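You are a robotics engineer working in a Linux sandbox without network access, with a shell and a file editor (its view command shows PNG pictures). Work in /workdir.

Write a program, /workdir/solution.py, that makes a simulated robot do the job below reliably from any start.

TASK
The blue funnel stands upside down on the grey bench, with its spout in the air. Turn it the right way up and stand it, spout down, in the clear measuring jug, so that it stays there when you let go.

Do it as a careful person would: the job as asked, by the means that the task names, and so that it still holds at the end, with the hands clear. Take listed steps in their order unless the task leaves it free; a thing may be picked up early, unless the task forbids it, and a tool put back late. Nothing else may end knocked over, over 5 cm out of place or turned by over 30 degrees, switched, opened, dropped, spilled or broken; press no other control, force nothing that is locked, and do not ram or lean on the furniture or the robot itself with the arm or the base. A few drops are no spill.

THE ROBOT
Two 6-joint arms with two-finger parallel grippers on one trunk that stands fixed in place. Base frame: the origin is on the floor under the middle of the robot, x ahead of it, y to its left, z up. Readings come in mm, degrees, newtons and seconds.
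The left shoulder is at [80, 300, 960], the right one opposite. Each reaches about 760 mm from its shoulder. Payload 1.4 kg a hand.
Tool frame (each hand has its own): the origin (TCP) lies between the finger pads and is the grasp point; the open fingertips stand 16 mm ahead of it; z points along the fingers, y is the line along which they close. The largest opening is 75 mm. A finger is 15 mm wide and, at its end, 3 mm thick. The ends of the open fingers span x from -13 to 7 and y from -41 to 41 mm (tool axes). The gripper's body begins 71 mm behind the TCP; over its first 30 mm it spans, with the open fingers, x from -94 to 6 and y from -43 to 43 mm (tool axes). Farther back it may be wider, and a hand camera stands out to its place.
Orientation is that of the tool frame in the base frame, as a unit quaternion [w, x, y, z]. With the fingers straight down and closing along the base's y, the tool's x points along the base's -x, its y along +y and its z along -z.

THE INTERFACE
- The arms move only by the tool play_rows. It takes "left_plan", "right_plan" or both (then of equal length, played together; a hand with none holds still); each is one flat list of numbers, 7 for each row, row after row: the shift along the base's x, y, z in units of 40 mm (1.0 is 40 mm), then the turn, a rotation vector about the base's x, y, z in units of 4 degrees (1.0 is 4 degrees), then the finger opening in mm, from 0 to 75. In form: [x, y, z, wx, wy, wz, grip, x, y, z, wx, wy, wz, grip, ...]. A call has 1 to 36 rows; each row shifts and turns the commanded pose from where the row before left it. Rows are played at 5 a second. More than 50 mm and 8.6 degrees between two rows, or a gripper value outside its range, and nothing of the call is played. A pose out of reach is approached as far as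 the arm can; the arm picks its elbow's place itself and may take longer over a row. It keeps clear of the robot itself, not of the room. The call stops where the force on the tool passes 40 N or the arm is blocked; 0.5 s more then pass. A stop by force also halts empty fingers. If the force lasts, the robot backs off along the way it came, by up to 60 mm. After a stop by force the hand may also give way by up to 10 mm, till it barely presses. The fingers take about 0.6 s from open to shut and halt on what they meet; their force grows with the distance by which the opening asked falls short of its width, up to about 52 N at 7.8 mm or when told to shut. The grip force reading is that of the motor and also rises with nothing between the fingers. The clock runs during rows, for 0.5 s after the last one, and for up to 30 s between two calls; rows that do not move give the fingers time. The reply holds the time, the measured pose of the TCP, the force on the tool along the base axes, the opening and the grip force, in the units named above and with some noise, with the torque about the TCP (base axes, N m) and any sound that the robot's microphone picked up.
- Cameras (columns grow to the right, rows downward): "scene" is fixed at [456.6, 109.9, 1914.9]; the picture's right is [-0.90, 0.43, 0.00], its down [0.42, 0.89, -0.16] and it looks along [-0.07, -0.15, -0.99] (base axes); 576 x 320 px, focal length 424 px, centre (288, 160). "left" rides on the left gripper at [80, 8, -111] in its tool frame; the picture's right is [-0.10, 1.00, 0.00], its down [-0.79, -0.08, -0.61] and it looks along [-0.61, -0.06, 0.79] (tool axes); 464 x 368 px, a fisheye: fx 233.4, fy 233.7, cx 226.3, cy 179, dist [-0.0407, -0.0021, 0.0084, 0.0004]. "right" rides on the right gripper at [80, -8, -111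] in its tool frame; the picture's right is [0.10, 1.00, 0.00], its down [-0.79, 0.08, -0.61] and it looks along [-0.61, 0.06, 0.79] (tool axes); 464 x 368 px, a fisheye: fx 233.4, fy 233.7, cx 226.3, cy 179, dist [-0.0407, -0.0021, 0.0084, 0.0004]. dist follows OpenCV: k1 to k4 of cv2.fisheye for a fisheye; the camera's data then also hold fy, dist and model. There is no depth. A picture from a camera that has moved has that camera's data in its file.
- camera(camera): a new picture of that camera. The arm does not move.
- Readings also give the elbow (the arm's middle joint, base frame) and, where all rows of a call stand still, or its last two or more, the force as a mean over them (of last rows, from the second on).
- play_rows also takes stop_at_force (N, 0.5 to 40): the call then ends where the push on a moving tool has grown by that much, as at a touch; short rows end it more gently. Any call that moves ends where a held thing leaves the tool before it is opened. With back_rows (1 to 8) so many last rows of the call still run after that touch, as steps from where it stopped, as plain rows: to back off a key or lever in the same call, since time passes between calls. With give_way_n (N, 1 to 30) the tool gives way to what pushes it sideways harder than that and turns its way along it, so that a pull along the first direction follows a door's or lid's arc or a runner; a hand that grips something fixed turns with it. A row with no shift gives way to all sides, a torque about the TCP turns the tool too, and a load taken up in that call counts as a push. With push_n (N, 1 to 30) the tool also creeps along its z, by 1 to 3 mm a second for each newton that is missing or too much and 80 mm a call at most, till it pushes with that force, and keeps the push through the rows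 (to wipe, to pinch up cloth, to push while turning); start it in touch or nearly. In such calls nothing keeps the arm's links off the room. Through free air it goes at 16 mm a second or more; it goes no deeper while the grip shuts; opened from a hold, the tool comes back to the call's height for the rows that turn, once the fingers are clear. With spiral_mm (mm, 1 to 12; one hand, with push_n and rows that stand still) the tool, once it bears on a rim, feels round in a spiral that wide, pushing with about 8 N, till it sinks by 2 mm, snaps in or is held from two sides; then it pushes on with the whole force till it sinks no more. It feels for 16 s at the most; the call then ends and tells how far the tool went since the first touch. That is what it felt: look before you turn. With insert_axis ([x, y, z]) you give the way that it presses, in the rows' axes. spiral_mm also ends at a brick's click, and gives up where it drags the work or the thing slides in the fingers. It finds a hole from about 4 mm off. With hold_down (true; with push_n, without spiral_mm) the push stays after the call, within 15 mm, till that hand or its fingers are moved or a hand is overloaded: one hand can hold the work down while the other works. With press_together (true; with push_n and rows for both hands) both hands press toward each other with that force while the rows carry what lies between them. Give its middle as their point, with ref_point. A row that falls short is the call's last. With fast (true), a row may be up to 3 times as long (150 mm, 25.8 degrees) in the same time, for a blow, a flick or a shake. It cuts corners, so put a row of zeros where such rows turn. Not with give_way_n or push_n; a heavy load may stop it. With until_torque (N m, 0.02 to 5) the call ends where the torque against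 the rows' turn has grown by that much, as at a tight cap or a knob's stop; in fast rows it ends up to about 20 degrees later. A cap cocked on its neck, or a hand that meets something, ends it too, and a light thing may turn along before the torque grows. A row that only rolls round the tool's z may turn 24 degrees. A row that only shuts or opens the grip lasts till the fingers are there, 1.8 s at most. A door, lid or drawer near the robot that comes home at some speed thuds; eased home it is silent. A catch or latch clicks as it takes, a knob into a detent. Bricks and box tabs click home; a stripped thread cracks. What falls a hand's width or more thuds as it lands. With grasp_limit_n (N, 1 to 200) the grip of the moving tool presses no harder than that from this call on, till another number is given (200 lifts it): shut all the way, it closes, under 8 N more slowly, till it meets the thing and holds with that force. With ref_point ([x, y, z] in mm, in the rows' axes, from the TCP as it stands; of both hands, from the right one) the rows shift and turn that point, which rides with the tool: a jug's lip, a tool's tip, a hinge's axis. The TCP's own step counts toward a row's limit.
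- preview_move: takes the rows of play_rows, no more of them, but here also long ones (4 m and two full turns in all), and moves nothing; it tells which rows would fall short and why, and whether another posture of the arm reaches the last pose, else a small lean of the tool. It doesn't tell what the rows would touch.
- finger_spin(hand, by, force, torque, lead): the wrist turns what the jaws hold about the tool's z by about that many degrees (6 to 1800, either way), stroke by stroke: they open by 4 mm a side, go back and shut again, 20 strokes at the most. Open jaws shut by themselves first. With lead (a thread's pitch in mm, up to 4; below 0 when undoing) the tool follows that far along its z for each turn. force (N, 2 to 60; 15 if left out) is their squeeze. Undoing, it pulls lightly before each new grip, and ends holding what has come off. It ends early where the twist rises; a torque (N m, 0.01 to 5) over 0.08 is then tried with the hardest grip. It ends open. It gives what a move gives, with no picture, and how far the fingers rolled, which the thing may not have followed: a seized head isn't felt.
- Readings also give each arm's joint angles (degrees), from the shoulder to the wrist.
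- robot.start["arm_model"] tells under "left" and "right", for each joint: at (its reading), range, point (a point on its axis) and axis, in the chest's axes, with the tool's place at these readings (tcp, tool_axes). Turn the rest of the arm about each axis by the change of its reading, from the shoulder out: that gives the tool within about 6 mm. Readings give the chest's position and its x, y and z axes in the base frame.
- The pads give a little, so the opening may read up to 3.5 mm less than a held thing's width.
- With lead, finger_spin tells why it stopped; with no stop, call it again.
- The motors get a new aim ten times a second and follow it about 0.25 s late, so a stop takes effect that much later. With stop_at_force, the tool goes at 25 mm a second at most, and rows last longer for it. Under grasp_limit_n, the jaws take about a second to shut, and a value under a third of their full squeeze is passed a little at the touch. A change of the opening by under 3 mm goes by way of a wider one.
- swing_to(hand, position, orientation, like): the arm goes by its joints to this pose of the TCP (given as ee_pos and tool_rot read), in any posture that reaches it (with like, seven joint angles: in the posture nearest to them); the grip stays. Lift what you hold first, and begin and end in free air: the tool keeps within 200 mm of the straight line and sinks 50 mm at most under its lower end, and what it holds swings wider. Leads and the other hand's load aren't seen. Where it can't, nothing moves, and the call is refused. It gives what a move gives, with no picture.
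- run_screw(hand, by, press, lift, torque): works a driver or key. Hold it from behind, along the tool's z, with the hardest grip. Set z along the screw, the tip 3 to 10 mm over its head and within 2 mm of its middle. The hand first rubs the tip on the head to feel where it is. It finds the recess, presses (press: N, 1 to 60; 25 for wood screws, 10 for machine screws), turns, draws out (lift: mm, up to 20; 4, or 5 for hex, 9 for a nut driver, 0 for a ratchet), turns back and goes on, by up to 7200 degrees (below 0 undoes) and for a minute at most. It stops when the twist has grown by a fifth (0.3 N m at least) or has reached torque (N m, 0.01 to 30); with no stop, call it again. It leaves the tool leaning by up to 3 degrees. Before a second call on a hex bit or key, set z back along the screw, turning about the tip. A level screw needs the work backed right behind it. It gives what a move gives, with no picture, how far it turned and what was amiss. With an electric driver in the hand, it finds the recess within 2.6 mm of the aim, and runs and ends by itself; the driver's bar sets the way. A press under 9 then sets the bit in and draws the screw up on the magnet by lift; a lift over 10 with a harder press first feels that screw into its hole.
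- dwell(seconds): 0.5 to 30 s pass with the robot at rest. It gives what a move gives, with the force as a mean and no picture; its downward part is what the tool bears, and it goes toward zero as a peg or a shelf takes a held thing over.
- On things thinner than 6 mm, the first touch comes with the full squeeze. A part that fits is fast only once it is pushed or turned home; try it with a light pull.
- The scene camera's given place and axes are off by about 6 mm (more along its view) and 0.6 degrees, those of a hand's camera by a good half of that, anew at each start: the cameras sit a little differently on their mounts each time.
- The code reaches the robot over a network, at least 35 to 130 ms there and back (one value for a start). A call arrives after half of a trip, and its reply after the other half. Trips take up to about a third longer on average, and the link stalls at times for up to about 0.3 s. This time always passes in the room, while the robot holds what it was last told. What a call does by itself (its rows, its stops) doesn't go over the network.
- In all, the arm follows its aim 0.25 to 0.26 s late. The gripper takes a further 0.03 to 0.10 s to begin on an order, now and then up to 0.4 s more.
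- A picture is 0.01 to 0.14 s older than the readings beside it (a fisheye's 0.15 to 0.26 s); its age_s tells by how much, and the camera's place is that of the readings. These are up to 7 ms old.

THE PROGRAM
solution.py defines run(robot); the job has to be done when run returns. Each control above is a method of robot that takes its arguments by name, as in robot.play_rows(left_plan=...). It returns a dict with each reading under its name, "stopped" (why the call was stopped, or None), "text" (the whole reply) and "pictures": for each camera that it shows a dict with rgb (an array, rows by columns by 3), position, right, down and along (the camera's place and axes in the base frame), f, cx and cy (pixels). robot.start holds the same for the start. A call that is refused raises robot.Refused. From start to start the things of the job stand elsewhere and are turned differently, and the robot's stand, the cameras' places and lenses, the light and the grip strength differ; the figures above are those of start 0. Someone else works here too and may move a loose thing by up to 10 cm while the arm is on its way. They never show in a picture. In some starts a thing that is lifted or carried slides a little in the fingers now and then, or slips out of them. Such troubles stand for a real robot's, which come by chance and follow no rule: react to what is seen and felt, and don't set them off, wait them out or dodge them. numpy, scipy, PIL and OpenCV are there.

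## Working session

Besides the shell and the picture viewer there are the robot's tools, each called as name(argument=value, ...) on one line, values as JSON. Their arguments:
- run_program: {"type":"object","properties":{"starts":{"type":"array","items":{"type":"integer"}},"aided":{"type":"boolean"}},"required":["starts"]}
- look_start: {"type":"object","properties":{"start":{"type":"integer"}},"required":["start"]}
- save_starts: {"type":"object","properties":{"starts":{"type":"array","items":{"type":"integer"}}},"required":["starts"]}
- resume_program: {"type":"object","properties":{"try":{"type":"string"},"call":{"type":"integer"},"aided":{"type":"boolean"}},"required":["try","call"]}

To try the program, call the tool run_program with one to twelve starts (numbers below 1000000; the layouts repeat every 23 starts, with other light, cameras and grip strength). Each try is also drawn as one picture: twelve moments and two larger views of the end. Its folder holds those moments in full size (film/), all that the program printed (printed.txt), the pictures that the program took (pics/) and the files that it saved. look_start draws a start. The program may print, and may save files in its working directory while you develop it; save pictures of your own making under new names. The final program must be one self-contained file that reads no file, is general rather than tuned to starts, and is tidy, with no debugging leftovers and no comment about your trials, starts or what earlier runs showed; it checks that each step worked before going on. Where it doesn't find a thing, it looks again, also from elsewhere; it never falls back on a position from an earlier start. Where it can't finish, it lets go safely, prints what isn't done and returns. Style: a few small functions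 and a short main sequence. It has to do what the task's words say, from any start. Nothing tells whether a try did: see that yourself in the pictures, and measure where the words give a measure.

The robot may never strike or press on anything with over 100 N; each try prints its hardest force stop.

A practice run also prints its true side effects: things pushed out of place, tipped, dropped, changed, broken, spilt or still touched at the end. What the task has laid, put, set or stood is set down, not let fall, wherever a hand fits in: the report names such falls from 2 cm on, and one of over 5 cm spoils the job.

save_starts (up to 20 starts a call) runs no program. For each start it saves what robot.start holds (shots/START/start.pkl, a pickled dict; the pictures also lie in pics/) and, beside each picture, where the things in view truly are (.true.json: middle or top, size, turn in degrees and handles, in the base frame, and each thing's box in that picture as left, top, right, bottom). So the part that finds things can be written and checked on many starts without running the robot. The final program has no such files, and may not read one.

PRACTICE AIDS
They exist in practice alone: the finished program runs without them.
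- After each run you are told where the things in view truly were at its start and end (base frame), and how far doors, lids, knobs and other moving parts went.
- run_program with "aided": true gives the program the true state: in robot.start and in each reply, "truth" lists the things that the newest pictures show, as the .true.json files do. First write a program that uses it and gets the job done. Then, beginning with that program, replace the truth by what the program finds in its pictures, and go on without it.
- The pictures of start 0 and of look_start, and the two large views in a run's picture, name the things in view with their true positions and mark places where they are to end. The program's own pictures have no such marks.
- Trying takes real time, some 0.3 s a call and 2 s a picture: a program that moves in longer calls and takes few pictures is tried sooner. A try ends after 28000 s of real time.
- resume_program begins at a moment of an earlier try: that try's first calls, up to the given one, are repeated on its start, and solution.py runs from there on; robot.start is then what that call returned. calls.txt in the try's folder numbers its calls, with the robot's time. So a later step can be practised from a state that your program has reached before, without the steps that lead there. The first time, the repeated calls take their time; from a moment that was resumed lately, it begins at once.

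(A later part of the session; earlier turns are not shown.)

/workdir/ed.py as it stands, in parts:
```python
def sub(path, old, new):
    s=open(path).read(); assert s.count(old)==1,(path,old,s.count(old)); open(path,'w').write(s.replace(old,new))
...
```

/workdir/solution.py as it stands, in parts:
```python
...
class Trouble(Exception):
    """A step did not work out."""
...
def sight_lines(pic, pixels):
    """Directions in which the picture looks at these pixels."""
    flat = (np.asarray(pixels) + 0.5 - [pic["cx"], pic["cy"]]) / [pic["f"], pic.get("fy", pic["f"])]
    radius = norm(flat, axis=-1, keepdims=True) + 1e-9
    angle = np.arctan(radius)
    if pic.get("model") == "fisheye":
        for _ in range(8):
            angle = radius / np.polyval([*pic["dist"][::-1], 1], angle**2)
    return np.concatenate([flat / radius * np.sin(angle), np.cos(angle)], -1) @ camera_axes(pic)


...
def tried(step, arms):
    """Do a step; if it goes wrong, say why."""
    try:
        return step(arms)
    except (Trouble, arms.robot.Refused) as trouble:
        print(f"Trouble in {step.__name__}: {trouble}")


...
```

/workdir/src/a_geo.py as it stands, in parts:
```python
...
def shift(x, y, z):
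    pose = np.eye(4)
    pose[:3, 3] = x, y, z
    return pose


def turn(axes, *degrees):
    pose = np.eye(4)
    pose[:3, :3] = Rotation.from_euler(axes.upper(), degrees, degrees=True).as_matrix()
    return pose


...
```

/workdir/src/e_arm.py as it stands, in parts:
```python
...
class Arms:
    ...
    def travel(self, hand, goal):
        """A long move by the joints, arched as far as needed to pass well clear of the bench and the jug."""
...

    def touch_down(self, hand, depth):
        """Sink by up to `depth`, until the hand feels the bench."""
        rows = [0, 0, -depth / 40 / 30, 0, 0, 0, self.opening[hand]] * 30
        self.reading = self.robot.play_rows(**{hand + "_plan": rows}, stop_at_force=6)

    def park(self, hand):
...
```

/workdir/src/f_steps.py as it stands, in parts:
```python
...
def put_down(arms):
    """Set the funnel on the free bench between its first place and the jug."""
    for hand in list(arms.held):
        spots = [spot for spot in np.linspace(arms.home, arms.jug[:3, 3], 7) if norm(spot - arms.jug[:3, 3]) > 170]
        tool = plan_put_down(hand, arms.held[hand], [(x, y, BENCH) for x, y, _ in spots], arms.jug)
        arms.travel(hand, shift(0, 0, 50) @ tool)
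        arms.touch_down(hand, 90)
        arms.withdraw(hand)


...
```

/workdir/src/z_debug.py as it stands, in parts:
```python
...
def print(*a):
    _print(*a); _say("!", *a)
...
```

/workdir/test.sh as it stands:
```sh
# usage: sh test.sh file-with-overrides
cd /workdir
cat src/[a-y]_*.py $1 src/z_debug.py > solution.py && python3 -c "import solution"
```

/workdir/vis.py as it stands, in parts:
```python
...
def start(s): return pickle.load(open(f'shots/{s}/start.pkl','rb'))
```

```bash
cd /workdir && cat src/d_plan.py src/z_debug.py tests/drop.py; cat summ.py ed.py
```

```text
# ---------------------------------------------------------------- planning

# Balls (x, y, z, radius in the tool frame) that cover the hand and its camera.
HAND_BALLS = np.array([(-3, 0, 8, 9), (-18, 22, -35, 24), (-18, -22, -35, 24), (-20, 24, -86, 28),
                       (-20, -24, -86, 28), (-68, 24, -86, 28), (-68, -24, -86, 28), (-44, 0, -135, 36),
                       (-44, 0, -185, 48), (30, 0, -130, 14), (80, 0, -113, 25)], float)
FUNNEL_BALLS = np.array([(50 * np.cos(a), 50 * np.sin(a), 4, 9) for a in around(12)]
                        + [(0, 0, 30, 30), (0, 0, 60, 14), (0, 0, 90, 8), (0, 0, 119, 6), (68, 0, 0, 11)])


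def moved_balls(pose, balls):
    return np.column_stack([place(pose, balls[:, :3]), balls[:, 3]])


def room(balls, jug):
    """How far these balls stay from the bench and from the jug with its handle."""
    x, y, z = place(inv(jug), balls[:, :3]).T
    aside = np.minimum(np.hypot(x + 5, y) - JUG_RIM - 7, np.hypot(x - 85, y) - 18)
    return (np.minimum(balls[:, 2] - BENCH, np.maximum(aside, z - JUG_HEIGHT)) - balls[:, 3]).min()


def apart(a, b):
    """The gap between two sets of balls."""
    return (norm(a[:, None, :3] - b[:, :3], axis=2) - a[:, 3:] - b[:, 3]).min()


def spout_grip(azimuth, lean, roll=0):
    """The tool in the funnel's frame, coming at the spout from this azimuth and lean."""
    return shift(0, 0, 95) @ turn("zyz", azimuth, 180 + lean, 180 + roll)


def rim_grip(azimuth, roll=0):
    """The tool in the funnel's frame, astride the rim at this azimuth and along the wall."""
    return turn("z", azimuth) @ shift(57.5, 0, 3) @ turn("yz", -WALL_ANGLE, roll - 90)


RIM_GRIPS = [rim_grip(*way) for way in product(range(40, 330, 10), (0, 180))]
SPOUT_GRIPS = [spout_grip(*way) for way in product(range(0, 360, 10), (40, 50, 60, 70, 80))]
STEEP_GRIPS = [spout_grip(*way) for way in product(range(0, 360, 15), (70, 85, 100, 115), (0, 180))]


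def by_rim(held):
    return inv(held)[2, 3] < 40


def backed(tool, distance):
    return tool @ shift(0, 0, -distance)


def joint_path(hand, begin, end, rise):
    """Tool poses between two sets of joint angles, arched up by `rise`; None if out of reach."""
    middle = joints_for(hand, shift(0, 0, rise) @ tool_at(hand, (begin + end) / 2))
    if middle is None:
        return None
    arch = middle - (begin + end) / 2
    return [tool_at(hand, begin + s * (end - begin) + 4 * s * (1 - s) * arch) for s in np.linspace(0, 1, 25)]


def lookout(hand, point):
    """A tool pose from which the hand's camera sees the things around this point."""
    poses = [shift(*point) @ turn("zy", bearing(hand, point), slope) @ shift(-reach, 0, 0)
             @ turn("y", 110) @ shift(-80, 0, 111) for reach, slope in ((305, 38), (340, 30), (390, 24))]
    return max(poses, key=lambda pose: min(slack(hand, pose), 8))


def bench_merit(hand, tool, jug):
    """How well a hand can work at this pose on the bench; below zero if it cannot."""
    reach = slack(hand, tool, backed(tool, 60), shift(0, 0, 50) @ tool) - 5
    if reach < 0:
        return reach
    clear = min(room(moved_balls(pose, HAND_BALLS), jug) for pose in (tool, backed(tool, 60))) + 5
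    if clear < 0:
        return clear
    twist = np.abs(joints_for(hand, tool)[4:] - [90, 0]).sum()
    return 60 + min(reach, 15) + min(clear, 45) - 0.1 * twist - 0.3 * angle_between(tool[:3, 2], -UP)


def best_grip(hand, grips, funnel, jug):
    """The merit of the best of these grips on a funnel that rests on the bench, and that grip."""
    return max(((bench_merit(hand, funnel @ grip, jug), grip) for grip in grips), key=itemgetter(0))


def plan_pick(funnel, jug):
    """The hand and the grip with which to take the funnel from the bench."""
    for hand, grips in (("right", RIM_GRIPS), ("left", SPOUT_GRIPS),
                        ("left", RIM_GRIPS + STEEP_GRIPS), ("right", SPOUT_GRIPS + STEEP_GRIPS)):
        merit, grip = best_grip(hand, grips, funnel, jug)
        if merit > 0:
            return hand, grip
    raise Trouble("the funnel is out of reach")


def plan_put_down(hand, held, spots, jug):
    """The tool pose that rests the funnel on one of these spots, if possible so that it is easy to take again."""
    options = []
    for spot, rest in product(spots, resting_poses()):
        funnel = shift(*spot) @ rest
        merit, grip = best_grip(hand, [turn("z", spin) @ inv(held) for spin in range(30, 340, 15)], funnel, jug)
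        if merit > 0:
            again = max(best_grip("right", RIM_GRIPS, funnel, jug)[0], best_grip("left", SPOUT_GRIPS, funnel, jug)[0])
            options.append((merit + 2 * max(again, 0), funnel @ grip))
    if not options:
        raise Trouble("there is no place to put the funnel down")
    return max(options, key=itemgetter(0))[1]


def rim_merit(funnel, azimuth, other_hand, jug):
    """How well the right hand can take the held-out funnel at this azimuth from its tab."""
    poses = [backed(funnel @ rim_grip(azimuth), distance) for distance in (0, 100)]
    balls = np.vstack([moved_balls(pose, HAND_BALLS) for pose in poses])
    off_tab = abs((azimuth + 180) % 360 - 180) - 35
    return min(slack("right", *poses), off_tab, (room(balls, jug) - 20) / 2,
               apart(balls, moved_balls(other_hand, HAND_BALLS)) - 10)


def plan_hand_over(held, jug):
    """Where the left hand should hold out the funnel (None if nowhere), and at which azimuth to take its rim."""
    grip = inv(held)
    options = [(0, None, None)]
    for heading, tilt, spin in product((85, 100, 115), (0, 15), range(70, 180, 15)):
        facing = spin - np.degrees(np.arctan2(-grip[1, 2], -grip[0, 2]))
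        funnel = shift(575, 60, 1105) @ turn("zyz", heading, 90 + tilt, facing)
        reach = slack("left", funnel @ grip, backed(funnel @ grip, 70))
        if reach > 5:
            options += [(min(reach, rim_merit(funnel, azimuth - facing, funnel @ grip, jug)), funnel, azimuth - facing)
                        for azimuth in range(30, 150, 10)]
    return max(options, key=itemgetter(0))[1:]


def over_jug(jug, held, heading, back, height, tilt):
    """The tool pose, pointing along `heading`, that holds the funnel's mouth `height` above the jug's rim,
    `back` toward the hand, and with its far side raised by `tilt`."""
    grip = inv(held)
    mouth = frame(place(jug, [0, 0, JUG_HEIGHT]), jug[:3, 2], turn("z", heading + 180)[:3, 0])
    spin = -np.degrees(np.arctan2(grip[1, 3], grip[0, 3]))
    return mouth @ shift(back, 0, height) @ turn("yxz", tilt, 180, spin) @ grip


def way_into_jug(jug, held, heading, tilt):
    """Tool poses from high over the jug down to where the hand lets go. That is as low as the
    fingertips allow and, for a level funnel, past the middle, as the opening finger draws it back."""
    tips = list(product((-13, 7), (-6, 6), (16,)))
    low = JUG_HEIGHT + 12 - place(over_jug(np.eye(4), held, 0, 0, 0, tilt), tips)[:, 2].min()
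    stages = (45, 180, 42), (32, 125, max(30, tilt + 12)), (10 + tilt / 2, 60, max(12, tilt + 6)), (tilt - 9, low, tilt)
    return [over_jug(jug, held, heading, *stage) for stage in stages]


def plan_seating(jug, held):
    """The heading and the least tilt with which the right hand reaches all the way into the jug."""
    straight = bearing("right", jug[:3, 3])
    options = []
    for aside, tilt in product(range(-40, 41, 10), range(0, 25, 3)):
        poses = way_into_jug(jug, held, straight + aside, tilt)
        reach = slack("right", *poses, backed(poses[-1], 15))
        options.append((min(reach, 8) - 0.05 * abs(aside) - 0.3 * tilt, straight + aside, tilt))
    return max(options)[1:]


# ---- development only
import pickle as _pk, time as _time, traceback as _tb
np.set_printoptions(precision=1, suppress=True, linewidth=200)
_LOG = []; _PICS = []; _OUT = []
def _say(*a):
    _OUT.append(" ".join(str(x) for x in a))
def _pid(pic):
    for i, p in enumerate(_PICS):
        if p is pic: return i
    _PICS.append(pic); return len(_PICS) - 1
_depth = [0]
def _wrap(name):
    f = globals()[name]
    def g(pic, *a, **k):
        _depth[0] += 1; t = _time.process_time()
        try: r = f(pic, *a, **k)
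        finally: _depth[0] -= 1
        if _depth[0] == 0:
            guess = next((x for x in a if getattr(x, "shape", None) == (4, 4)), None)
            _LOG.append(dict(fn=name, pic=_pid(pic), guess=guess, out=r, args=[x for x in a if getattr(x, "shape", None) == (6,)]))
            T = r[0] if isinstance(r, tuple) else r
            _say("  ", name, "pic", _pid(pic), T[:3, 3], np.round(T[:3, 2] * 100), *(("d", *step_between(guess, T)) if guess is not None else ()), "q", np.round(100 * np.array(r[1])) if isinstance(r, tuple) else "", "%.1fs" % (_time.process_time() - t))
        return r
    globals()[name] = g
for _n in ("fit_funnel", "find_funnel", "fit_jug", "find_jug"): _wrap(_n)
class _Robot:
    def __init__(self, r): self.r = r; self.start = r.start; self.Refused = r.Refused; self.n = 0; self.last = r.start
    def __getattr__(self, name):
        def call(**k):
            out = getattr(self.r, name)(**k); self.n += 1
            if name == "camera":
                p = out["pictures"][k["camera"]]; p["name"] = k["camera"]; p["call"] = self.n; p["truth"] = out.get("truth")
                p["reading"] = {a: b for a, b in self.last.items() if a not in ("pictures", "text", "arm_model")}
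                _say(self.n, "camera", k["camera"], "pic", _pid(p))
            elif "time" in out:
                self.last = out
                h = "left" if "left_plan" in k or k.get("hand") == "left" else "right"
                extra = [l for l in out["text"].split("\n") if not l.startswith(("time", "left_", "right_", "chest")) and "joints allow" not in l]
                _say(self.n, "t%.0f" % out["time"], h, len(k.get(h + "_plan", [])) // 7, np.array(out[h + "_ee_pos"]), "q", np.round(np.delete(out[h + "_joint angles"], 2)).astype(int), "F", np.round(out[h + "_contact_force"]).astype(int), "o", out[h + "_opening"], out[h + "_finger_force"], *extra)
                if out["stopped"] or extra: _print(self.n, h, str(out["stopped"] or extra)[:100])
            return out
        return call
_take, _release, _see = take, release, see_funnel
def see_funnel(arms, hand, guess, *more):
    n = len(_LOG), len(_OUT)
    r = _see(arms, hand, guess, *more)
    k = max(range(n[0], len(_LOG)), key=lambda i: _LOG[i]["out"][1])
    best = dict(_LOG[k], guess=guess, out=(r[0], _LOG[k]["out"][1])); q = [round(100 * l["out"][1]) for l in _LOG[n[0]:]]
    del _LOG[n[0]:], _OUT[n[1] + 1:]; _LOG.append(best)
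    _say("   see_funnel pic", best["pic"], r[0][:3, 3], np.round(r[0][:3, 2] * 100), "d", *step_between(guess, r[0]), "q", *q)
    return r
def take(arms, hand, funnel, grip):
    try: _take(arms, hand, funnel, grip)
    finally:
        if hand in arms.held: _say("!take", (arms.held[hand] @ grip)[:3, 3], arms.reading[hand + "_opening"])
def release(arms):
    funnel = arms.tool("right") @ arms.held["right"]
    _say("before", (inv(frame(arms.jug[:3, 3], arms.jug[:3, 2], funnel[:3, 3] - arms.tool("right")[:3, 3])) @ funnel)[:3, 3], angle_between(arms.jug[:3, 2], -funnel[:3, 2]))
    _release(arms)
    funnel = _LOG[-1]["out"][0]
    _say("after", (inv(arms.jug) @ funnel)[:3, 3], angle_between(arms.jug[:3, 2], -funnel[:3, 2]))
_print = print
def print(*a):
    _print(*a); _say("!", *a)
_run = run
def run(robot):
    try:
        _run(_Robot(robot))
    except Exception:
        print(_tb.format_exc()[-700:])
    finally:
        _pk.dump((_LOG, _PICS), open("log.pkl", "wb")); open("trace.txt", "w").write("\n".join(_OUT) + "\n")

_travel = Arms.travel
_state = {"n": 0}
def _dropping(self, hand, goal):
    """Simulated slip: open the fingers part of the way along a carry, once."""
    mode = int(abs(self.robot.start["right_ee_pos"][1]) * 10) % 4
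    if hand in self.held and not _state["n"] and hand == ("left" if mode < 2 else "right"):
        _state["n"] = 1
        now = np.delete(self.reading[hand + "_joint angles"], 2)
        path = joint_path(hand, now, joints_for(hand, goal), 0)
        self.follow(hand, path[:(9, 16, 3, 9)[mode]], 130)
        self.grip(hand, 60); self.grip(hand, 0)
        print("DROP", mode, self.tool(hand)[:3, 3].round())
        raise Trouble("simulated slip")
    _travel(self, hand, goal)
Arms.travel = _dropping
from dev import *
import sys
u=lambda a:np.array([np.cos(np.radians(a)),np.sin(np.radians(a)),0])
for d in sorted(sum([glob.glob(f'runs/{a}*') for a in sys.argv[1:]],[]),key=lambda s:(s[:8],int(s.split('start')[1]))):
    LOG,PICS=pickle.load(open(d+'/log.pkl','rb'))
    tr=open(d+'/trace.txt').read().split('\n')
    ft=[180-t['tilt'] for p in PICS[-3:] for t in (p['truth'] or []) if t['name']=='funnel']
    import re
    print(d[5:],'true tilt',ft,*[re.sub(r'np.float64|\s+',' ',re.sub(r'(\.\d)\d+',r'\1',l)).replace('stages ((40, 140, 35), ','') for l in tr if l.startswith(('before','after','stages','!'))])
def sub(path, old, new):
    s=open(path).read(); assert s.count(old)==1,(path,old,s.count(old)); open(path,'w').write(s.replace(old,new))
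def cut(path, start, end, new):
    s=open(path).read(); i=s.index(start); j=s.index(end,i) if end else len(s); open(path,'w').write(s[:i]+new+s[j:])
```

```bash
cd /workdir && cp -r src src_v3 && cat > tests/jugmove.py <<'EOF'

_hover = hover_over_jug
_state = {"n": 0}
def hover_over_jug(arms):
    """Simulated move of the jug: spoil what is known of it, once."""
    if not _state["n"]:
        _state["n"] = 1
        seed = int(abs(arms.robot.start["right_ee_pos"][1]) * 10) + int(abs(arms.robot.start["left_ee_pos"][0]) * 10)
        rng = np.random.default_rng(seed)
        a, d = rng.uniform(0, 2 * np.pi), rng.uniform(45, 100)
        arms.jug = shift(d * np.cos(a), d * np.sin(a), 0) @ arms.jug @ turn("z", rng.uniform(-20, 20))
        print("SPOIL", round(d * np.cos(a)), round(d * np.sin(a)))
    _hover(arms)
EOF
sh test.sh tests/jugmove.py && echo ok
```

```text
ok
```

run_program(starts=[0,3,4,11,12,15,17,18], aided=true)

```text
start 0: the program ran to its end; ended at 95 s after 55 calls; force stops 0; side effects: none; picture: runs/030_start0/film.png
truly, at the start (base frame, mm): funnel middle [503.0, 179.0, 912.0], turned 37.0 degrees; measuring jug middle [495.0, -115.0, 922.0], turned 105.0 degrees; steel coupon middle [720.0, 260.0, 851.0], turned 174.0 degrees; steel coupon middle [740.0, 140.0, 851.0], turned -175.0 degrees
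truly, at the end (base frame, mm): funnel middle [508.0, -131.0, 942.0], turned -46.0 degrees; measuring jug middle [496.0, -115.0, 922.0], turned 106.0 degrees
SPOIL 74 -55
Done: the funnel stands in the jug.

start 3: the program ran to its end; ended at 104 s after 59 calls; force stops 0; side effects: none; picture: runs/030_start3/film.png
truly, at the start (base frame, mm): funnel middle [639.0, 123.0, 912.0], turned -143.0 degrees; measuring jug middle [633.0, -128.0, 922.0], turned -67.0 degrees; steel coupon middle [820.0, 210.0, 851.0], turned 174.0 degrees
truly, at the end (base frame, mm): funnel middle [620.0, -102.0, 943.0], turned 131.0 degrees; measuring jug middle [633.0, -128.0, 922.0], turned -68.0 degrees
truly, parts that move: safety drawer slides from 0 (shut) to 400 (open) mm: 0 at the start, 0 to 0 on the way, 0 at the end
SPOIL -56 -57
Done: the funnel stands in the jug.

start 4: the program ran to its end; ended at 138 s after 79 calls; force stops 0; side effects: none; picture: runs/030_start4/film.png
truly, at the start (base frame, mm): funnel middle [501.0, 182.0, 912.0], turned 86.0 degrees; measuring jug middle [513.0, -194.0, 922.0], turned -155.0 degrees; steel coupon middle [770.0, 160.0, 851.0], turned 174.0 degrees; safety drawer middle [758.0, 122.0, 734.0], slid to 0.0 (shut 0.0, open 400.0)
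truly, at the end (base frame, mm): funnel middle [534.0, -195.0, 942.0], turned -93.0 degrees; measuring jug middle [513.0, -194.0, 922.0], turned -155.0 degrees
truly, parts that move: safety drawer slides from 0 (shut) to 400 (open) mm: 0 at the start, 0 to 0 on the way, 0 at the end
Trouble in carry_on: the funnel has moved
SPOIL -75 -32
Done: the funnel stands in the jug.

start 11: the program ran to its end; ended at 129 s after 73 calls; force stops 0; side effects: none; picture: runs/030_start11/film.png
truly, at the start (base frame, mm): funnel middle [635.0, 116.0, 912.0], turned -103.0 degrees; measuring jug middle [615.0, -170.0, 922.0], turned -176.0 degrees; steel coupon middle [820.0, 210.0, 851.0], turned 174.0 degrees
truly, at the end (base frame, mm): funnel middle [646.0, -155.0, 943.0], turned 91.0 degrees; measuring jug middle [616.0, -170.0, 922.0], turned -176.0 degrees
Trouble in carry_on: the funnel has moved
SPOIL -73 -1
Done: the funnel stands in the jug.

start 12: the program ran to its end; ended at 128 s after 72 calls; force stops 0; side effects: none; picture: runs/030_start12/film.png
truly, at the start (base frame, mm): funnel middle [572.0, 82.0, 912.0], turned -108.0 degrees; measuring jug middle [675.0, -136.0, 922.0], turned 166.0 degrees; steel coupon middle [770.0, 160.0, 851.0], turned 174.0 degrees; safety drawer middle [758.0, 122.0, 734.0], slid to 0.0 (shut 0.0, open 400.0)
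truly, at the end (base frame, mm): funnel middle [699.0, -128.0, 943.0], turned 86.0 degrees; measuring jug middle [676.0, -135.0, 922.0], turned 167.0 degrees
truly, parts that move: safety drawer slides from 0 (shut) to 400 (open) mm: 0 at the start, 0 to 0 on the way, 0 at the end
Trouble in carry_on: the funnel has moved
SPOIL 59 43
Done: the funnel stands in the jug.

start 15: the program ran to its end; ended at 104 s after 61 calls; force stops 0; side effects: none; picture: runs/030_start15/film.png
truly, at the start (base frame, mm): funnel middle [520.0, 178.0, 912.0], turned -138.0 degrees; measuring jug middle [450.0, -137.0, 922.0], turned -49.0 degrees; steel coupon middle [720.0, 160.0, 851.0], turned 174.0 degrees; safety drawer middle [708.0, 122.0, 734.0], slid to 0.0 (shut 0.0, open 400.0); steel coupon middle [740.0, 40.0, 851.0], turned -175.0 degrees
truly, at the end (base frame, mm): funnel middle [442.0, -115.0, 941.0], turned 140.0 degrees; measuring jug middle [450.0, -137.0, 922.0], turned -49.0 degrees
truly, parts that move: safety drawer slides from 0 (shut) to 400 (open) mm: 0 at the start, 0 to 0 on the way, 0 at the end
SPOIL -74 -43
Done: the funnel stands in the jug.

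start 17: the program ran to its end; ended at 100 s after 58 calls; force stops 0; side effects: none; picture: runs/030_start17/film.png
truly, at the start (base frame, mm): funnel middle [480.0, 209.0, 912.0], turned -56.0 degrees; measuring jug middle [469.0, -148.0, 922.0], turned 129.0 degrees; steel coupon middle [720.0, 260.0, 851.0], turned 174.0 degrees; steel coupon middle [740.0, 140.0, 851.0], turned -175.0 degrees
truly, at the end (base frame, mm): funnel middle [495.0, -152.0, 943.0], turned 58.0 degrees; measuring jug middle [469.0, -148.0, 922.0], turned 129.0 degrees
SPOIL 51 -52
Done: the funnel stands in the jug.

start 18: the program ran to its end; ended at 101 s after 58 calls; force stops 0; side effects: none; picture: runs/030_start18/film.png
truly, at the start (base frame, mm): funnel middle [465.0, 202.0, 912.0], turned -69.0 degrees; measuring jug middle [638.0, -166.0, 922.0], turned 86.0 degrees; steel coupon middle [770.0, 210.0, 851.0], turned 174.0 degrees; steel coupon middle [790.0, 90.0, 851.0], turned -175.0 degrees
truly, at the end (base frame, mm): funnel middle [655.0, -170.0, 943.0], turned 46.0 degrees; measuring jug middle [638.0, -167.0, 922.0], turned 87.0 degrees
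SPOIL -34 -37
Done: the funnel stands in the jug.
```

```bash
cd /workdir && python3 summ.py 030 && grep -h "fit_jug\|find_jug" runs/030_start0/trace.txt runs/030_start3/trace.txt runs/030_start15/trace.txt | cut -c1-200
cat > tests/giveup.py <<'EOF'

_state = {"n": 0}
_ho, _hov = hand_over, hover_over_jug
def _mode(arms): return int(abs(arms.robot.start["right_ee_pos"][1]) * 10) % 2
def hand_over(arms):
    if _mode(arms) == 0: raise Trouble("simulated: no hand-over")
    _ho(arms)
def hover_over_jug(arms):
    _hov(arms)
    raise Trouble("simulated: no jug")
EOF
sh test.sh tests/giveup.py && sed -i 's/for _ in range(8):\n        tried(carry_on/XX/' solution.py && python3 - <<'EOF'
from ed import sub
sub('solution.py','for _ in range(8):\n        tried(carry_on','for _ in range(2):\n        tried(carry_on')
EOF
```

```text
030_start0 true tilt [2, 4, 4] !take [ 2.3 -0.1 0.6] 14.5 !take [-5.6 4.8 -1.7] 8.5 ! SPOIL 74 -55 before [ 10.2 -0.4 178. ] 0.9 after [ 1.7 0.6 154.1] 6.4 ! Done: the funnel stands in the jug.
030_start3 true tilt [3, 3, 3] !take [-1.6 1.2 4.5] 13.7 !take [-3.7 0.3 -1.8] 6.2 ! SPOIL -56 -57 before [ 6.4 0.5 181.9] 2.9 after [ 3. -2.7 156.9] 4.4 ! Done: the funnel stands in the jug.
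030_start4 true tilt [2, 6, 6] ! Trouble in carry_on: the funnel has moved !take [ 0.6 -2.6 -0.4] 16.1 !take [-2. 3.8 -1.8] 7.2 ! SPOIL -75 -32 before [ 8.6 -0.4 180.6] 0.2 after [ -2. 2.5 151.1] 7.9 ! Done: the funnel stands in the jug.
030_start11 true tilt [4, 14, 14] ! Trouble in carry_on: the funnel has moved !take [-1.7 -0.5 0. ] 16.6 !take [-4.8 2.3 -2.7] 8.2 ! SPOIL -73 -1 before [ 7.9 -0.4 179.6] 1.2 after [ -7.1 2.3 154.1] 13.2 ! Done: the funnel stands in the jug.
030_start12 true tilt [10, 5, 5] ! Trouble in carry_on: the funnel has moved !take [1.2 0.7 1.8] 15.1 !take [-3.6 -0.3 -2.9] 8.1 ! SPOIL 59 43 before [ -4.6 -1.6 188.6] 11.0 after [ -3.6 0.8 153.5] 6.9 ! Done: the funnel stands in the jug.
030_start15 true tilt [2, 8, 8] !take [1.4 1.1 1.2] 14.4 !take [-5.4 -0.9 -3.3] 8.5 ! SPOIL -74 -43 before [ 9.6 -1.2 179. ] 0.4 after [ -0.3 -1.2 152.6] 8.5 ! Done: the funnel stands in the jug.
030_start17 true tilt [2, 8, 8] !take [-0.5 1.3 -0.2] 16.3 !take [-1.9 2.9 -1.2] 5.5 ! SPOIL 51 -52 before [ 9.8 0.2 177.6] 0.2 after [ -0.9 -3.1 153.2] 8.1 ! Done: the funnel stands in the jug.
030_start18 true tilt [4, 10, 10] !take [-0.1 -2.1 1.2] 15.4 !take [-6.7 0.3 -1.8] 6.1 ! SPOIL -34 -37 before [ 2.9 -0.4 186.5] 6.0 after [ -1.5 -2.1 159.1] 11.8 ! Done: the funnel stands in the jug.
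   find_jug pic 1 [ 495.5 -132.1  850. ] [  0.   0. 100.] q 97.0 0.3s
   fit_jug pic 13 [ 493.9 -127.9  840.3] [  5.   1. 100.] d [-76.   59.4  -9.7] [ -1.4   2.6 -24. ] q [42. 40.] 0.2s
   fit_jug pic 14 [ 493.2 -124.3  835.3] [  5.   1. 100.] d [-0.7  3.6 -5. ] [0.3 0.4 0.1] q [51. 50.] 0.2s
   fit_jug pic 15 [ 493.6 -127.3  835.1] [  6.   1. 100.] d [ 0.4 -3.  -0.2] [ 0.2  0.  -0.5] q [47. 49.] 0.2s
   fit_jug pic 16 [ 492.  -131.5  836.6] [  5.   2. 100.] d [-1.6 -4.2  1.5] [-0.7 -0.1  1.1] q [35. 24.] 0.2s
   fit_jug pic 17 [ 491.  -132.4  836.7] [  5.   2. 100.] d [-1.  -0.9  0.2] [-0.   0.   1.6] q [23. 24.] 0.2s
   find_jug pic 1 [ 620.2 -123.1  850. ] [  0.   0. 100.] q 72.0 0.3s
   fit_jug pic 13 [ 626.8 -114.7  843.2] [  4.  -0. 100.] d [62.4 65.4 -6.8] [-0.   2.  -3.4] q [56. 30.] 0.2s
   fit_jug pic 14 [ 624.9 -108.9  842.4] [  4.  -1. 100.] d [-1.9  5.7 -0.8] [0.4 0.4 3.3] q [66. 39.] 0.2s
   fit_jug pic 15 [ 625.1 -113.8  842.5] [  5.  -0. 100.] d [ 0.2 -4.9  0.1] [-0.2  0.3 -0.5] q [59. 31.] 0.2s
   fit_jug pic 16 [ 624.2 -115.8  842.7] [  5.   2. 100.] d [-0.9 -2.   0.2] [-1.   0.   1.6] q [41. 23.] 0.2s
   fit_jug pic 17 [ 627.4 -116.   839.6] [  3.   2. 100.] d [ 3.2 -0.2 -3.1] [-0.3 -1.1  1.5] q [29. 20.] 0.2s
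   fit_jug pic 18 [ 628.1 -115.5  840.4] [  3.   2. 100.] d [0.7 0.5 0.8] [ 0.2 -0.2 -0.5] q [30. 21.] 0.2s
   find_jug pic 1 [ 449.4 -123.9  850. ] [  0.   0. 100.] q 99.0 0.3s
   fit_jug pic 13 [ 438.3 -140.2  844.4] [  4.   6. 100.] d [63.1 26.3 -5.6] [-2.9  2.5 16.7] q [59. 23.] 0.2s
   fit_jug pic 14 [ 439.8 -139.1  845.6] [  4.   5. 100.] d [1.5 1.1 1.3] [ 0.3 -0.  -3.9] q [73. 40.] 0.2s
   fit_jug pic 15 [ 439.2 -137.1  846.5] [  4.   5. 100.] d [-0.5  2.   0.9] [-0.  -0.1  0.4] q [75. 32.] 0.2s
   fit_jug pic 16 [ 439.8 -134.8  846. ] [  4.   5. 100.] d [ 0.6  2.3 -0.5] [0.4 0.3 3.1] q [52. 27.] 0.2s
   fit_jug pic 17 [ 441.5 -134.1  846.5] [  3.   5. 100.] d [1.7 0.7 0.5] [-0.1 -0.7  1.1] q [43. 26.] 0.2s
```

run_program(starts=[0,1,2,3,5,6,7,9], aided=true)

```text
start 0: the program ran to its end; ended at 107 s after 59 calls; force stops 0; side effects: none; picture: runs/031_start0/film.png
truly, at the start (base frame, mm): funnel middle [503.0, 179.0, 912.0], turned 37.0 degrees; measuring jug middle [495.0, -115.0, 922.0], turned 105.0 degrees; steel coupon middle [720.0, 260.0, 851.0], turned 174.0 degrees; steel coupon middle [740.0, 140.0, 851.0], turned -175.0 degrees
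truly, at the end (base frame, mm): funnel middle [499.0, 199.0, 875.0], turned -43.0 degrees; measuring jug middle [495.0, -115.0, 922.0], turned 105.0 degrees
Trouble in carry_on: the funnel has moved
Trouble in carry_on: simulated: no jug
55 right stopped in row 3 (right hand): the force on the tool changed by as much as was asked; the commanded 
58 right ['right hand out of reach, approached as far as the arm can: row 21 (row 21: joint 4 at its end (1 i
Not done: the funnel does not stand in the jug.

start 1: the program ran to its end; ended at 45 s after 25 calls; force stops 0; side effects: none; picture: runs/031_start1/film.png
truly, at the start (base frame, mm): funnel middle [477.0, 156.0, 912.0], turned -135.0 degrees; measuring jug middle [698.0, -158.0, 922.0], turned 52.0 degrees; steel coupon middle [770.0, 160.0, 851.0], turned 174.0 degrees; safety drawer middle [758.0, 122.0, 734.0], slid to 0.0 (shut 0.0, open 400.0)
truly, at the end (base frame, mm): funnel middle [471.0, 150.0, 912.0], turned -132.0 degrees; measuring jug middle [698.0, -158.0, 922.0], turned 52.0 degrees
truly, parts that move: safety drawer slides from 0 (shut) to 400 (open) mm: 0 at the start, 0 to 0 on the way, 0 at the end
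Trouble in carry_on: simulated: no hand-over
Trouble in carry_on: simulated: no hand-over
22 left stopped in row 21 (left hand): the force on the tool changed by as much as was asked; the commanded 
Not done: the funnel does not stand in the jug.

start 2: the program ran to its end; ended at 44 s after 24 calls; force stops 0; side effects: none; picture: runs/031_start2/film.png
truly, at the start (base frame, mm): funnel middle [506.0, 248.0, 912.0], turned -86.0 degrees; measuring jug middle [444.0, -25.0, 922.0], turned -145.0 degrees; steel coupon middle [720.0, 260.0, 851.0], turned 174.0 degrees; safety drawer middle [708.0, 222.0, 734.0], slid to 0.0 (shut 0.0, open 400.0); steel coupon middle [740.0, 140.0, 851.0], turned -175.0 degrees
truly, at the end (base frame, mm): funnel middle [497.0, 193.0, 912.0], turned -91.0 degrees; measuring jug middle [444.0, -25.0, 922.0], turned -145.0 degrees
truly, parts that move: safety drawer slides from 0 (shut) to 400 (open) mm: 0 at the start, 0 to 0 on the way, 0 at the end
Trouble in carry_on: simulated: no hand-over
Trouble in carry_on: simulated: no hand-over
21 left stopped in row 21 (left hand): the force on the tool changed by as much as was asked; the commanded 
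Not done: the funnel does not stand in the jug.

start 3: the program ran to its end; ended at 112 s after 55 calls; force stops 0; side effects: none; picture: runs/031_start3/film.png
truly, at the start (base frame, mm): funnel middle [639.0, 123.0, 912.0], turned -143.0 degrees; measuring jug middle [633.0, -128.0, 922.0], turned -67.0 degrees; steel coupon middle [820.0, 210.0, 851.0], turned 174.0 degrees
truly, at the end (base frame, mm): funnel middle [696.0, 187.0, 875.0], turned 29.0 degrees; measuring jug middle [633.0, -128.0, 922.0], turned -67.0 degrees
truly, parts that move: safety drawer slides from 0 (shut) to 400 (open) mm: 0 at the start, 0 to 0 on the way, 0 at the end
Trouble in carry_on: the funnel has moved
Trouble in carry_on: simulated: no jug
52 right stopped in row 3 (right hand): the force on the tool changed by as much as was asked; the commanded 
Not done: the funnel does not stand in the jug.

start 5: the program ran to its end; ended at 43 s after 26 calls; force stops 0; side effects: none; picture: runs/031_start5/film.png
truly, at the start (base frame, mm): funnel middle [482.0, 192.0, 912.0], turned -69.0 degrees; measuring jug middle [586.0, -126.0, 922.0], turned -153.0 degrees; steel coupon middle [770.0, 210.0, 851.0], turned 174.0 degrees; steel coupon middle [790.0, 90.0, 851.0], turned -175.0 degrees
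truly, at the end (base frame, mm): funnel middle [461.0, 153.0, 912.0], turned -75.0 degrees; measuring jug middle [586.0, -126.0, 922.0], turned -153.0 degrees
Trouble in carry_on: simulated: no hand-over
Trouble in carry_on: simulated: no hand-over
23 left stopped in row 4 (left hand): the force on the tool changed by as much as was asked; the commanded p
Not done: the funnel does not stand in the jug.

start 6: the program ran to its end; ended at 44 s after 26 calls; force stops 0; side effects: none; picture: runs/031_start6/film.png
truly, at the start (base frame, mm): funnel middle [444.0, 95.0, 912.0], turned -73.0 degrees; measuring jug middle [513.0, -315.0, 922.0], turned -49.0 degrees; steel coupon middle [720.0, 160.0, 851.0], turned 174.0 degrees; safety drawer middle [708.0, 122.0, 734.0], slid to 0.0 (shut 0.0, open 400.0); steel coupon middle [740.0, 40.0, 851.0], turned -175.0 degrees
truly, at the end (base frame, mm): funnel middle [507.0, -65.0, 912.0], turned -74.0 degrees; measuring jug middle [513.0, -315.0, 922.0], turned -49.0 degrees
truly, parts that move: safety drawer slides from 0 (shut) to 400 (open) mm: 0 at the start, 0 to 0 on the way, 0 at the end
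Trouble in carry_on: simulated: no hand-over
Trouble in carry_on: simulated: no hand-over
23 left stopped in row 4 (left hand): the force on the tool changed by as much as was asked; the commanded p
Not done: the funnel does not stand in the jug.

start 7: the program ran to its end; ended at 44 s after 25 calls; force stops 0; side effects: none; picture: runs/031_start7/film.png
truly, at the start (base frame, mm): funnel middle [536.0, 56.0, 912.0], turned -115.0 degrees; measuring jug middle [551.0, -161.0, 922.0], turned 78.0 degrees; steel coupon middle [770.0, 260.0, 851.0], turned 174.0 degrees; steel coupon middle [790.0, 140.0, 851.0], turned -175.0 degrees
truly, at the end (base frame, mm): funnel middle [531.0, 38.0, 912.0], turned -108.0 degrees; measuring jug middle [551.0, -161.0, 922.0], turned 78.0 degrees
Trouble in carry_on: simulated: no hand-over
Trouble in carry_on: simulated: no hand-over
22 left stopped in row 3 (left hand): the force on the tool changed by as much as was asked; the commanded p
Not done: the funnel does not stand in the jug.

start 9: the program ran to its end; ended at 102 s after 55 calls; force stops 0; side effects: none; picture: runs/031_start9/film.png
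truly, at the start (base frame, mm): funnel middle [528.0, 173.0, 912.0], turned -89.0 degrees; measuring jug middle [519.0, -101.0, 922.0], turned 170.0 degrees; steel coupon middle [720.0, 260.0, 851.0], turned 174.0 degrees; steel coupon middle [740.0, 140.0, 851.0], turned -175.0 degrees
truly, at the end (base frame, mm): funnel middle [550.0, 211.0, 875.0], turned 0.0 degrees; measuring jug middle [519.0, -101.0, 922.0], turned 170.0 degrees
Trouble in carry_on: simulated: no jug
Trouble in carry_on: simulated: no jug
51 right stopped in row 2 (right hand): the force on the tool changed by as much as was asked; the commanded 
54 right ['right hand out of reach, approached as far as the arm can: row 19 (row 19: joint 4 at its end (1 i
Not done: the funnel does not stand in the jug.
```

```bash
cd /workdir && for s in 0 1 2 3 5 6 7 9; do echo == $s; grep -B2 -A2 "stopped in row" runs/031_start$s/trace.txt | cut -c1-170; done; head -24 runs/031_start0/trace.txt | cut -c1-170;  head -24 runs/031_start3/trace.txt | cut -c1-170
```

```text
== 0
53 t90 right 0 [ 421.3 -159.7 1129.1] q [ 32 -22 121  14 100 -78] F [2 1 1] o 4.8 51.9
54 t95 right 23 [448.7 143.  983.9] q [44 36 72 19 76 17] F [-1 -2  0] o 4.8 51.9
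55 t96 right 30 [449.5 142.4 979.4] q [43 36 72 19 75 16] F [-1 -1  0] o 4.8 51.7 stopped in row 3 (right hand): the force on the tool changed by as much as was asked; th
56 t98 right 5 [450.7 143.7 980.5] q [43 36 72 18 75 16] F [2 3 1] o 75.0 0.0
57 t101 right 9 [ 424.9   97.1 1020.4] q [41 23 83 20 74 16] F [4 4 1] o 75.0 0.2
== 1
20 t30 right 0 [ 272.1 -390.4 1090.6] q [-28 -20  97  76  76 -25] F [2 1 1] o 75.1 0.1
21 t32 left 4 [477.1 156.7 999.1] q [20  9 98 31 93  3] F [ 4 -2  0] o 16.3 51.8
22 t36 left 30 [476.2 156.4 952.5] q [ 20   9 109  18  93   4] F [-1  0 -1] o 16.3 50.9 stopped in row 21 (left hand): the force on the tool changed by as much as was ask
23 t38 left 5 [476.1 156.2 952.6] q [ 20   9 109  18  94   4] F [0 1 0] o 75.1 0.0
24 t41 left 9 [ 433.5  167.1 1001.1] q [ 21  -2 110  29  94   4] F [3 0 1] o 75.1 0.0
== 2
19 t29 right 0 [ 272.4 -390.7 1088.5] q [-28 -20  97  76  77 -24] F [2 1 0] o 74.9 0.0
20 t31 left 6 [498.1 202.1 999.1] q [13 11 95 32 92  2] F [4 0 1] o 16.4 52.8
21 t36 left 30 [497.6 201.2 953.5] q [ 13  11 106  20  92   2] F [-1  0  0] o 16.4 53.2 stopped in row 21 (left hand): the force on the tool changed by as much as was ask
22 t38 left 5 [497.5 200.7 953.6] q [ 13  11 106  20  92   2] F [ 0  1 -1] o 74.9 0.1
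23 t40 left 9 [ 453.   208.6 1000.4] q [ 14   0 108  29  92   3] F [ 4 -1  1] o 74.9 0.1
== 3
50 t92 right 0 [ 545.1 -144.5 1118.9] q [ 24   3 106  -1  93 -81] F [4 2 2] o 6.5 53.8
51 t98 right 30 [588.5 100.3 986.4] q [32 53 47 20 69  0] F [1 0 2] o 6.5 53.7
52 t100 right 30 [588.1  99.6 980. ] q [32 53 47 20 69  0] F [-8 -6 -2] o 6.5 54.6 stopped in row 3 (right hand): the force on the tool changed by as much as was asked; t
53 t102 right 5 [589.4  99.6 980.7] q [32 53 47 19 69  0] F [ 1  0 -1] o 74.9 0.1
54 t104 right 9 [ 554.5   50.4 1005.3] q [29 37 69 15 67 -1] F [6 3 1] o 74.9 0.0
== 5
21 t30 right 0 [ 270.8 -390.5 1088. ] q [-28 -20  97  76  76 -25] F [1 0 0] o 75.1 0.1
22 t33 left 6 [ 500.6  143.1 1000.3] q [18 16 88 36 86 -5] F [-4  2 -1] o 16.3 53.3
23 t34 left 30 [501.9 142.6 996.6] q [18 16 89 34 86 -5] F [-2  1  0] o 16.3 54.0 stopped in row 4 (left hand): the force on the tool changed by as much as was asked; the
24 t36 left 5 [501.8 142.1 996.7] q [19 16 89 34 86 -5] F [-2  2 -2] o 74.7 0.1
25 t38 left 9 [ 463.6  157.5 1045.1] q [18  8 88 44 86 -5] F [ 0 -1 -2] o 74.7 0.1
== 6
21 t30 right 0 [ 271.4 -390.6 1087.4] q [-28 -20  97  76  76 -25] F [ 2  0 -2] o 75.0 0.1
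22 t32 left 9 [ 446.9  -28.5 1004.7] q [41 25 75 40 94  4] F [-4  3 -2] o 15.9 55.6
23 t34 left 30 [ 446.3  -27.8 1001.4] q [41 25 75 39 94  4] F [-2  2 -2] o 15.9 56.4 stopped in row 4 (left hand): the force on the tool changed by as much as was asked; 
24 t36 left 5 [ 446.1  -28.2 1001.5] q [41 25 75 39 94  4] F [-2  3 -1] o 75.0 0.1
25 t38 left 9 [ 412.8   -5.7 1051.7] q [42 17 75 47 94  5] F [2 0 0] o 75.0 0.1
== 7
20 t31 right 0 [ 272.4 -391.4 1088.9] q [-28 -20  97  76  76 -25] F [ 1 -1  1] o 75.0 0.1
21 t32 left 5 [540.8  23.2 996.5] q [30 37 58 43 90  0] F [-6  4 -3] o 16.4 59.3
22 t34 left 30 [541.2  22.3 994.3] q [30 38 58 43 90  0] F [-6  4 -3] o 16.4 58.6 stopped in row 3 (left hand): the force on the tool changed by as much as was asked; the
23 t36 left 5 [541.2  23.  994.5] q [30 37 58 43 90  0] F [ 0 -1  0] o 74.7 0.0
24 t38 left 9 [ 506.3   39.4 1045.3] q [30 28 61 49 90  1] F [ 5 -3  2] o 74.7 0.1
== 9
49 t85 right 0 [ 471.  -134.6 1120.9] q [ 29  -8 109  16  95 -77] F [-1  0 -1] o 4.7 52.1
50 t91 right 23 [473.3 158.8 987.3] q [42 42 62 21 74 18] F [-1 -2  1] o 4.7 51.7
51 t92 right 30 [472.8 157.1 984.6] q [42 42 62 21 74 18] F [-1  0  0] o 4.7 52.2 stopped in row 2 (right hand): the force on the tool changed by as much as was asked; th
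52 t94 right 5 [473.6 157.6 985.4] q [42 42 62 20 74 18] F [1 1 1] o 74.9 0.0
53 t96 right 9 [ 447.3  111.1 1021.4] q [40 29 76 20 72 17] F [4 4 1] o 74.9 0.1
1 t4 left 15 [ 272.4  390.6 1091. ] q [-28 -20  97  76  76 -25] F [3 0 1] o 75.0 0.1
2 t7 right 15 [ 272.2 -390.9 1088.9] q [-28 -20  97  76  77 -25] F [1 1 0] o 75.0 0.1
3 camera scene pic 0
   find_funnel pic 0 [493.  164.7 850. ] [  0.   0. 100.] q 97.0 1.0s
4 camera scene pic 1
   find_jug pic 1 [ 495.6 -132.2  850. ] [  0.   0. 100.] q 97.0 0.3s
5 t12 left 14 [ 381.4  198.7 1038.6] q [17 -5 99 53 89  0] F [0 2 1] o 75.0 0.1
6 camera left pic 2
   see_funnel pic 2 [511.8 156.8 861.5] [ -6.   3. 100.] d [18.8 -7.9 11.6] [-1.5 -3.3  0. ] q 96
7 t14 left 7 [ 455.1  176.7 1015.4] q [ 17   2 103  32  88  -2] F [ 0 -1  1] o 75.0 0.1
8 t16 left 5 [ 464.5  174.8 1003.7] q [ 17   4 104  29  88  -2] F [0 0 3] o 75.0 0.0
9 camera left pic 3
   see_funnel pic 3 [574.2  97.8 866.3] [ -5.   1. 100.] d [ 62.4 -59.    4.8] [0.8 0.6 0. ] q 0 0 19 21 0 0 0 90
! Trouble in carry_on: the funnel has moved
10 t17 right 0 [ 272.1 -391.  1089. ] q [-28 -20  97  76  77 -25] F [1 1 0] o 75.0 0.0
11 t19 left 9 [ 419.9  191.1 1044.2] q [ 16  -6 103  40  88  -2] F [ 1 -2 -1] o 75.0 0.1
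12 t23 left 15 [ 269.9  390.  1092.1] q [-29 -20  96  77  76 -26] F [ 0  0 -2] o 75.0 0.1
13 camera scene pic 4
   find_funnel pic 4 [558.7 101.2 850. ] [  0.  -0. 100.] q 99.0 1.0s
14 camera scene pic 5
   find_jug pic 5 [ 495.  -132.1  850. ] [  0.   0. 100.] q 93.0 0.2s
15 t29 left 19 [ 450.7  145.5 1039.1] q [22 14 78 56 90  0] F [-3  1 -1] o 75.0 0.0
16 camera left pic 6
   see_funnel pic 6 [577.   90.8 861.8] [ -5.   3. 100.] d [ 18.3 -10.4  11.9] [-1.9 -3.1  0. ] q 97
1 t4 left 15 [ 272.2  390.4 1090.7] q [-28 -20  97  76  76 -25] F [0 0 2] o 74.9 0.1
2 t7 right 15 [ 273.  -390.7 1090.7] q [-28 -20  96  76  76 -25] F [2 0 2] o 74.9 0.0
3 camera scene pic 0
   find_funnel pic 0 [642.6 122.5 850. ] [ -0.  -0. 100.] q 97.0 1.4s
4 camera scene pic 1
   find_jug pic 1 [ 620.  -123.2  850. ] [  0.   0. 100.] q 72.0 0.3s
5 t14 left 21 [ 527.6  158.4 1036.8] q [17 33 52 64 90  0] F [-6  2 -4] o 74.9 0.0
6 camera left pic 2
   see_funnel pic 2 [658.3 121.1 853.4] [ -1.   2. 100.] d [15.7 -1.5  3.4] [-0.9 -0.3 -0. ] q 95
7 t16 left 7 [601.9 136.9 991.7] q [17 32 73 25 90  1] F [ 5 -1  1] o 74.9 0.1
8 t17 left 4 [606.2 137.2 996.5] q [16 32 73 25 90  1] F [-4  1  0] o 74.9 0.1
9 t18 left 4 [609.8 136.4 991.5] q [16 33 72 24 90  1] F [-6  0 -1] o 74.9 0.1
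10 camera left pic 3
   see_funnel pic 3 [674.2  70.  857.4] [  0.  -0. 100.] d [ 15.9 -51.1   4.1] [ 1.   0.4 -0. ] q 0 0 26 3 0 26 0 86
! Trouble in carry_on: the funnel has moved
11 t20 right 0 [ 272.6 -390.8 1090.5] q [-28 -20  97  76  76 -25] F [1 1 1] o 74.9 0.1
12 t22 left 9 [ 564.7  150.1 1029.4] q [16 21 81 27 90  1] F [5 0 1] o 74.9 0.1
13 t27 left 22 [ 270.2  393.9 1094. ] q [-29 -20  96  77  76 -26] F [2 0 1] o 74.9 0.1
14 camera scene pic 4
   find_funnel pic 4 [659.5  62.2 850. ] [ -0.  -0. 100.] q 97.0 1.1s
15 camera scene pic 5
   find_jug pic 5 [ 619.2 -123.4  850. ] [  0.   0. 100.] q 62.0 0.3s
16 t34 left 22 [ 502.7  123.6 1035.4] q [22 20 75 46 90  0] F [-4  2 -2] o 74.9 0.1
17 camera left pic 6
```

```bash
cd /workdir && python3 - <<'EOF'
from ed import sub
sub('src/e_arm.py','''    def touch_down(self, hand, depth):
        """Sink by up to `depth`, until the hand feels the bench."""
        rows = [0, 0, -depth / 40 / 30, 0, 0, 0, self.opening[hand]] * 30
        self.reading = self.robot.play_rows(**{hand + "_plan": rows}, stop_at_force=6)
''','''    def touch_down(self, hand):
        """Sink until the hand feels the bench under what it holds."""
        rows = [0, 0, 0, 0, 0, 0, self.opening[hand]] * 36
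        self.reading = self.robot.play_rows(**{hand + "_plan": rows}, push_n=3, insert_axis=[0, 0, -1])
''')
sub('src/f_steps.py','''        arms.travel(hand, shift(0, 0, 50) @ tool)
        arms.touch_down(hand, 90)''','''        arms.travel(hand, shift(0, 0, 40) @ tool)
        arms.touch_down(hand)''')
EOF
sh test.sh tests/giveup.py && python3 - <<'EOF'
from ed import sub
sub('solution.py','for _ in range(8):\n        tried(carry_on','for _ in range(2):\n        tried(carry_on')
EOF
```

```text
(no output)
```

run_program(starts=[0,1,3,5,6,9], aided=true)

```text
start 0: the program ran to its end; ended at 100 s after 50 calls; force stops 0; side effects: none; picture: runs/032_start0/film.png
truly, at the start (base frame, mm): funnel middle [503.0, 179.0, 912.0], turned 37.0 degrees; measuring jug middle [495.0, -115.0, 922.0], turned 105.0 degrees; steel coupon middle [720.0, 260.0, 851.0], turned 174.0 degrees; steel coupon middle [740.0, 140.0, 851.0], turned -175.0 degrees
truly, at the end (base frame, mm): funnel middle [501.0, 179.0, 875.0], turned -158.0 degrees; measuring jug middle [495.0, -115.0, 922.0], turned 105.0 degrees
Trouble in carry_on: simulated: no jug
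Trouble in carry_on: simulated: no jug
Not done: the funnel does not stand in the jug.

start 1: the program ran to its end; ended at 48 s after 25 calls; force stops 0; side effects: none; picture: runs/032_start1/film.png
truly, at the start (base frame, mm): funnel middle [477.0, 156.0, 912.0], turned -135.0 degrees; measuring jug middle [698.0, -158.0, 922.0], turned 52.0 degrees; steel coupon middle [770.0, 160.0, 851.0], turned 174.0 degrees; safety drawer middle [758.0, 122.0, 734.0], slid to 0.0 (shut 0.0, open 400.0)
truly, at the end (base frame, mm): funnel middle [471.0, 149.0, 912.0], turned -133.0 degrees; measuring jug middle [698.0, -158.0, 922.0], turned 52.0 degrees
truly, parts that move: safety drawer slides from 0 (shut) to 400 (open) mm: 0 at the start, 0 to 0 on the way, 0 at the end
Trouble in carry_on: simulated: no hand-over
Trouble in carry_on: simulated: no hand-over
Not done: the funnel does not stand in the jug.

start 3: the program ran to its end; ended at 102 s after 50 calls; force stops 0; side effects: none; picture: runs/032_start3/film.png
truly, at the start (base frame, mm): funnel middle [639.0, 123.0, 912.0], turned -143.0 degrees; measuring jug middle [633.0, -128.0, 922.0], turned -67.0 degrees; steel coupon middle [820.0, 210.0, 851.0], turned 174.0 degrees
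truly, at the end (base frame, mm): funnel middle [579.0, 191.0, 875.0], turned 147.0 degrees; measuring jug middle [622.0, -118.0, 922.0], turned -71.0 degrees
truly, parts that move: safety drawer slides from 0 (shut) to 400 (open) mm: 0 at the start, 0 to 0 on the way, 0 at the end
Trouble in carry_on: simulated: no jug
Trouble in carry_on: simulated: no jug
49 right ['right hand out of reach, approached as far as the arm can: row 27 (row 27: joint 4 at its end (1 i
Not done: the funnel does not stand in the jug.

start 5: the program ran to its end; ended at 50 s after 26 calls; force stops 0; side effects: none; picture: runs/032_start5/film.png
truly, at the start (base frame, mm): funnel middle [482.0, 192.0, 912.0], turned -69.0 degrees; measuring jug middle [586.0, -126.0, 922.0], turned -153.0 degrees; steel coupon middle [770.0, 210.0, 851.0], turned 174.0 degrees; steel coupon middle [790.0, 90.0, 851.0], turned -175.0 degrees
truly, at the end (base frame, mm): funnel middle [506.0, 131.0, 912.0], turned -74.0 degrees; measuring jug middle [586.0, -126.0, 922.0], turned -153.0 degrees
Trouble in carry_on: simulated: no hand-over
Trouble in carry_on: simulated: no hand-over
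Not done: the funnel does not stand in the jug.

start 6: the program ran to its end; ended at 51 s after 26 calls; force stops 0; side effects: none; picture: runs/032_start6/film.png
truly, at the start (base frame, mm): funnel middle [444.0, 95.0, 912.0], turned -73.0 degrees; measuring jug middle [513.0, -315.0, 922.0], turned -49.0 degrees; steel coupon middle [720.0, 160.0, 851.0], turned 174.0 degrees; safety drawer middle [708.0, 122.0, 734.0], slid to 0.0 (shut 0.0, open 400.0); steel coupon middle [740.0, 40.0, 851.0], turned -175.0 degrees
truly, at the end (base frame, mm): funnel middle [452.0, -38.0, 912.0], turned -76.0 degrees; measuring jug middle [513.0, -315.0, 922.0], turned -49.0 degrees
truly, parts that move: safety drawer slides from 0 (shut) to 400 (open) mm: 0 at the start, 0 to 0 on the way, 0 at the end
Trouble in carry_on: simulated: no hand-over
Trouble in carry_on: simulated: no hand-over
Not done: the funnel does not stand in the jug.

start 9: the program ran to its end; ended at 125 s after 61 calls; force stops 0; side effects: none; picture: runs/032_start9/film.png
truly, at the start (base frame, mm): funnel middle [528.0, 173.0, 912.0], turned -89.0 degrees; measuring jug middle [519.0, -101.0, 922.0], turned 170.0 degrees; steel coupon middle [720.0, 260.0, 851.0], turned 174.0 degrees; steel coupon middle [740.0, 140.0, 851.0], turned -175.0 degrees
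truly, at the end (base frame, mm): funnel middle [526.0, 213.0, 887.0], turned 14.0 degrees; measuring jug middle [519.0, -101.0, 922.0], turned 170.0 degrees
Trouble in carry_on: the funnel has moved
Trouble in carry_on: simulated: no jug
60 right ['right hand out of reach, approached as far as the arm can: row 24 (row 24: joint 4 at its end (1 i
Not done: the funnel does not stand in the jug.
```

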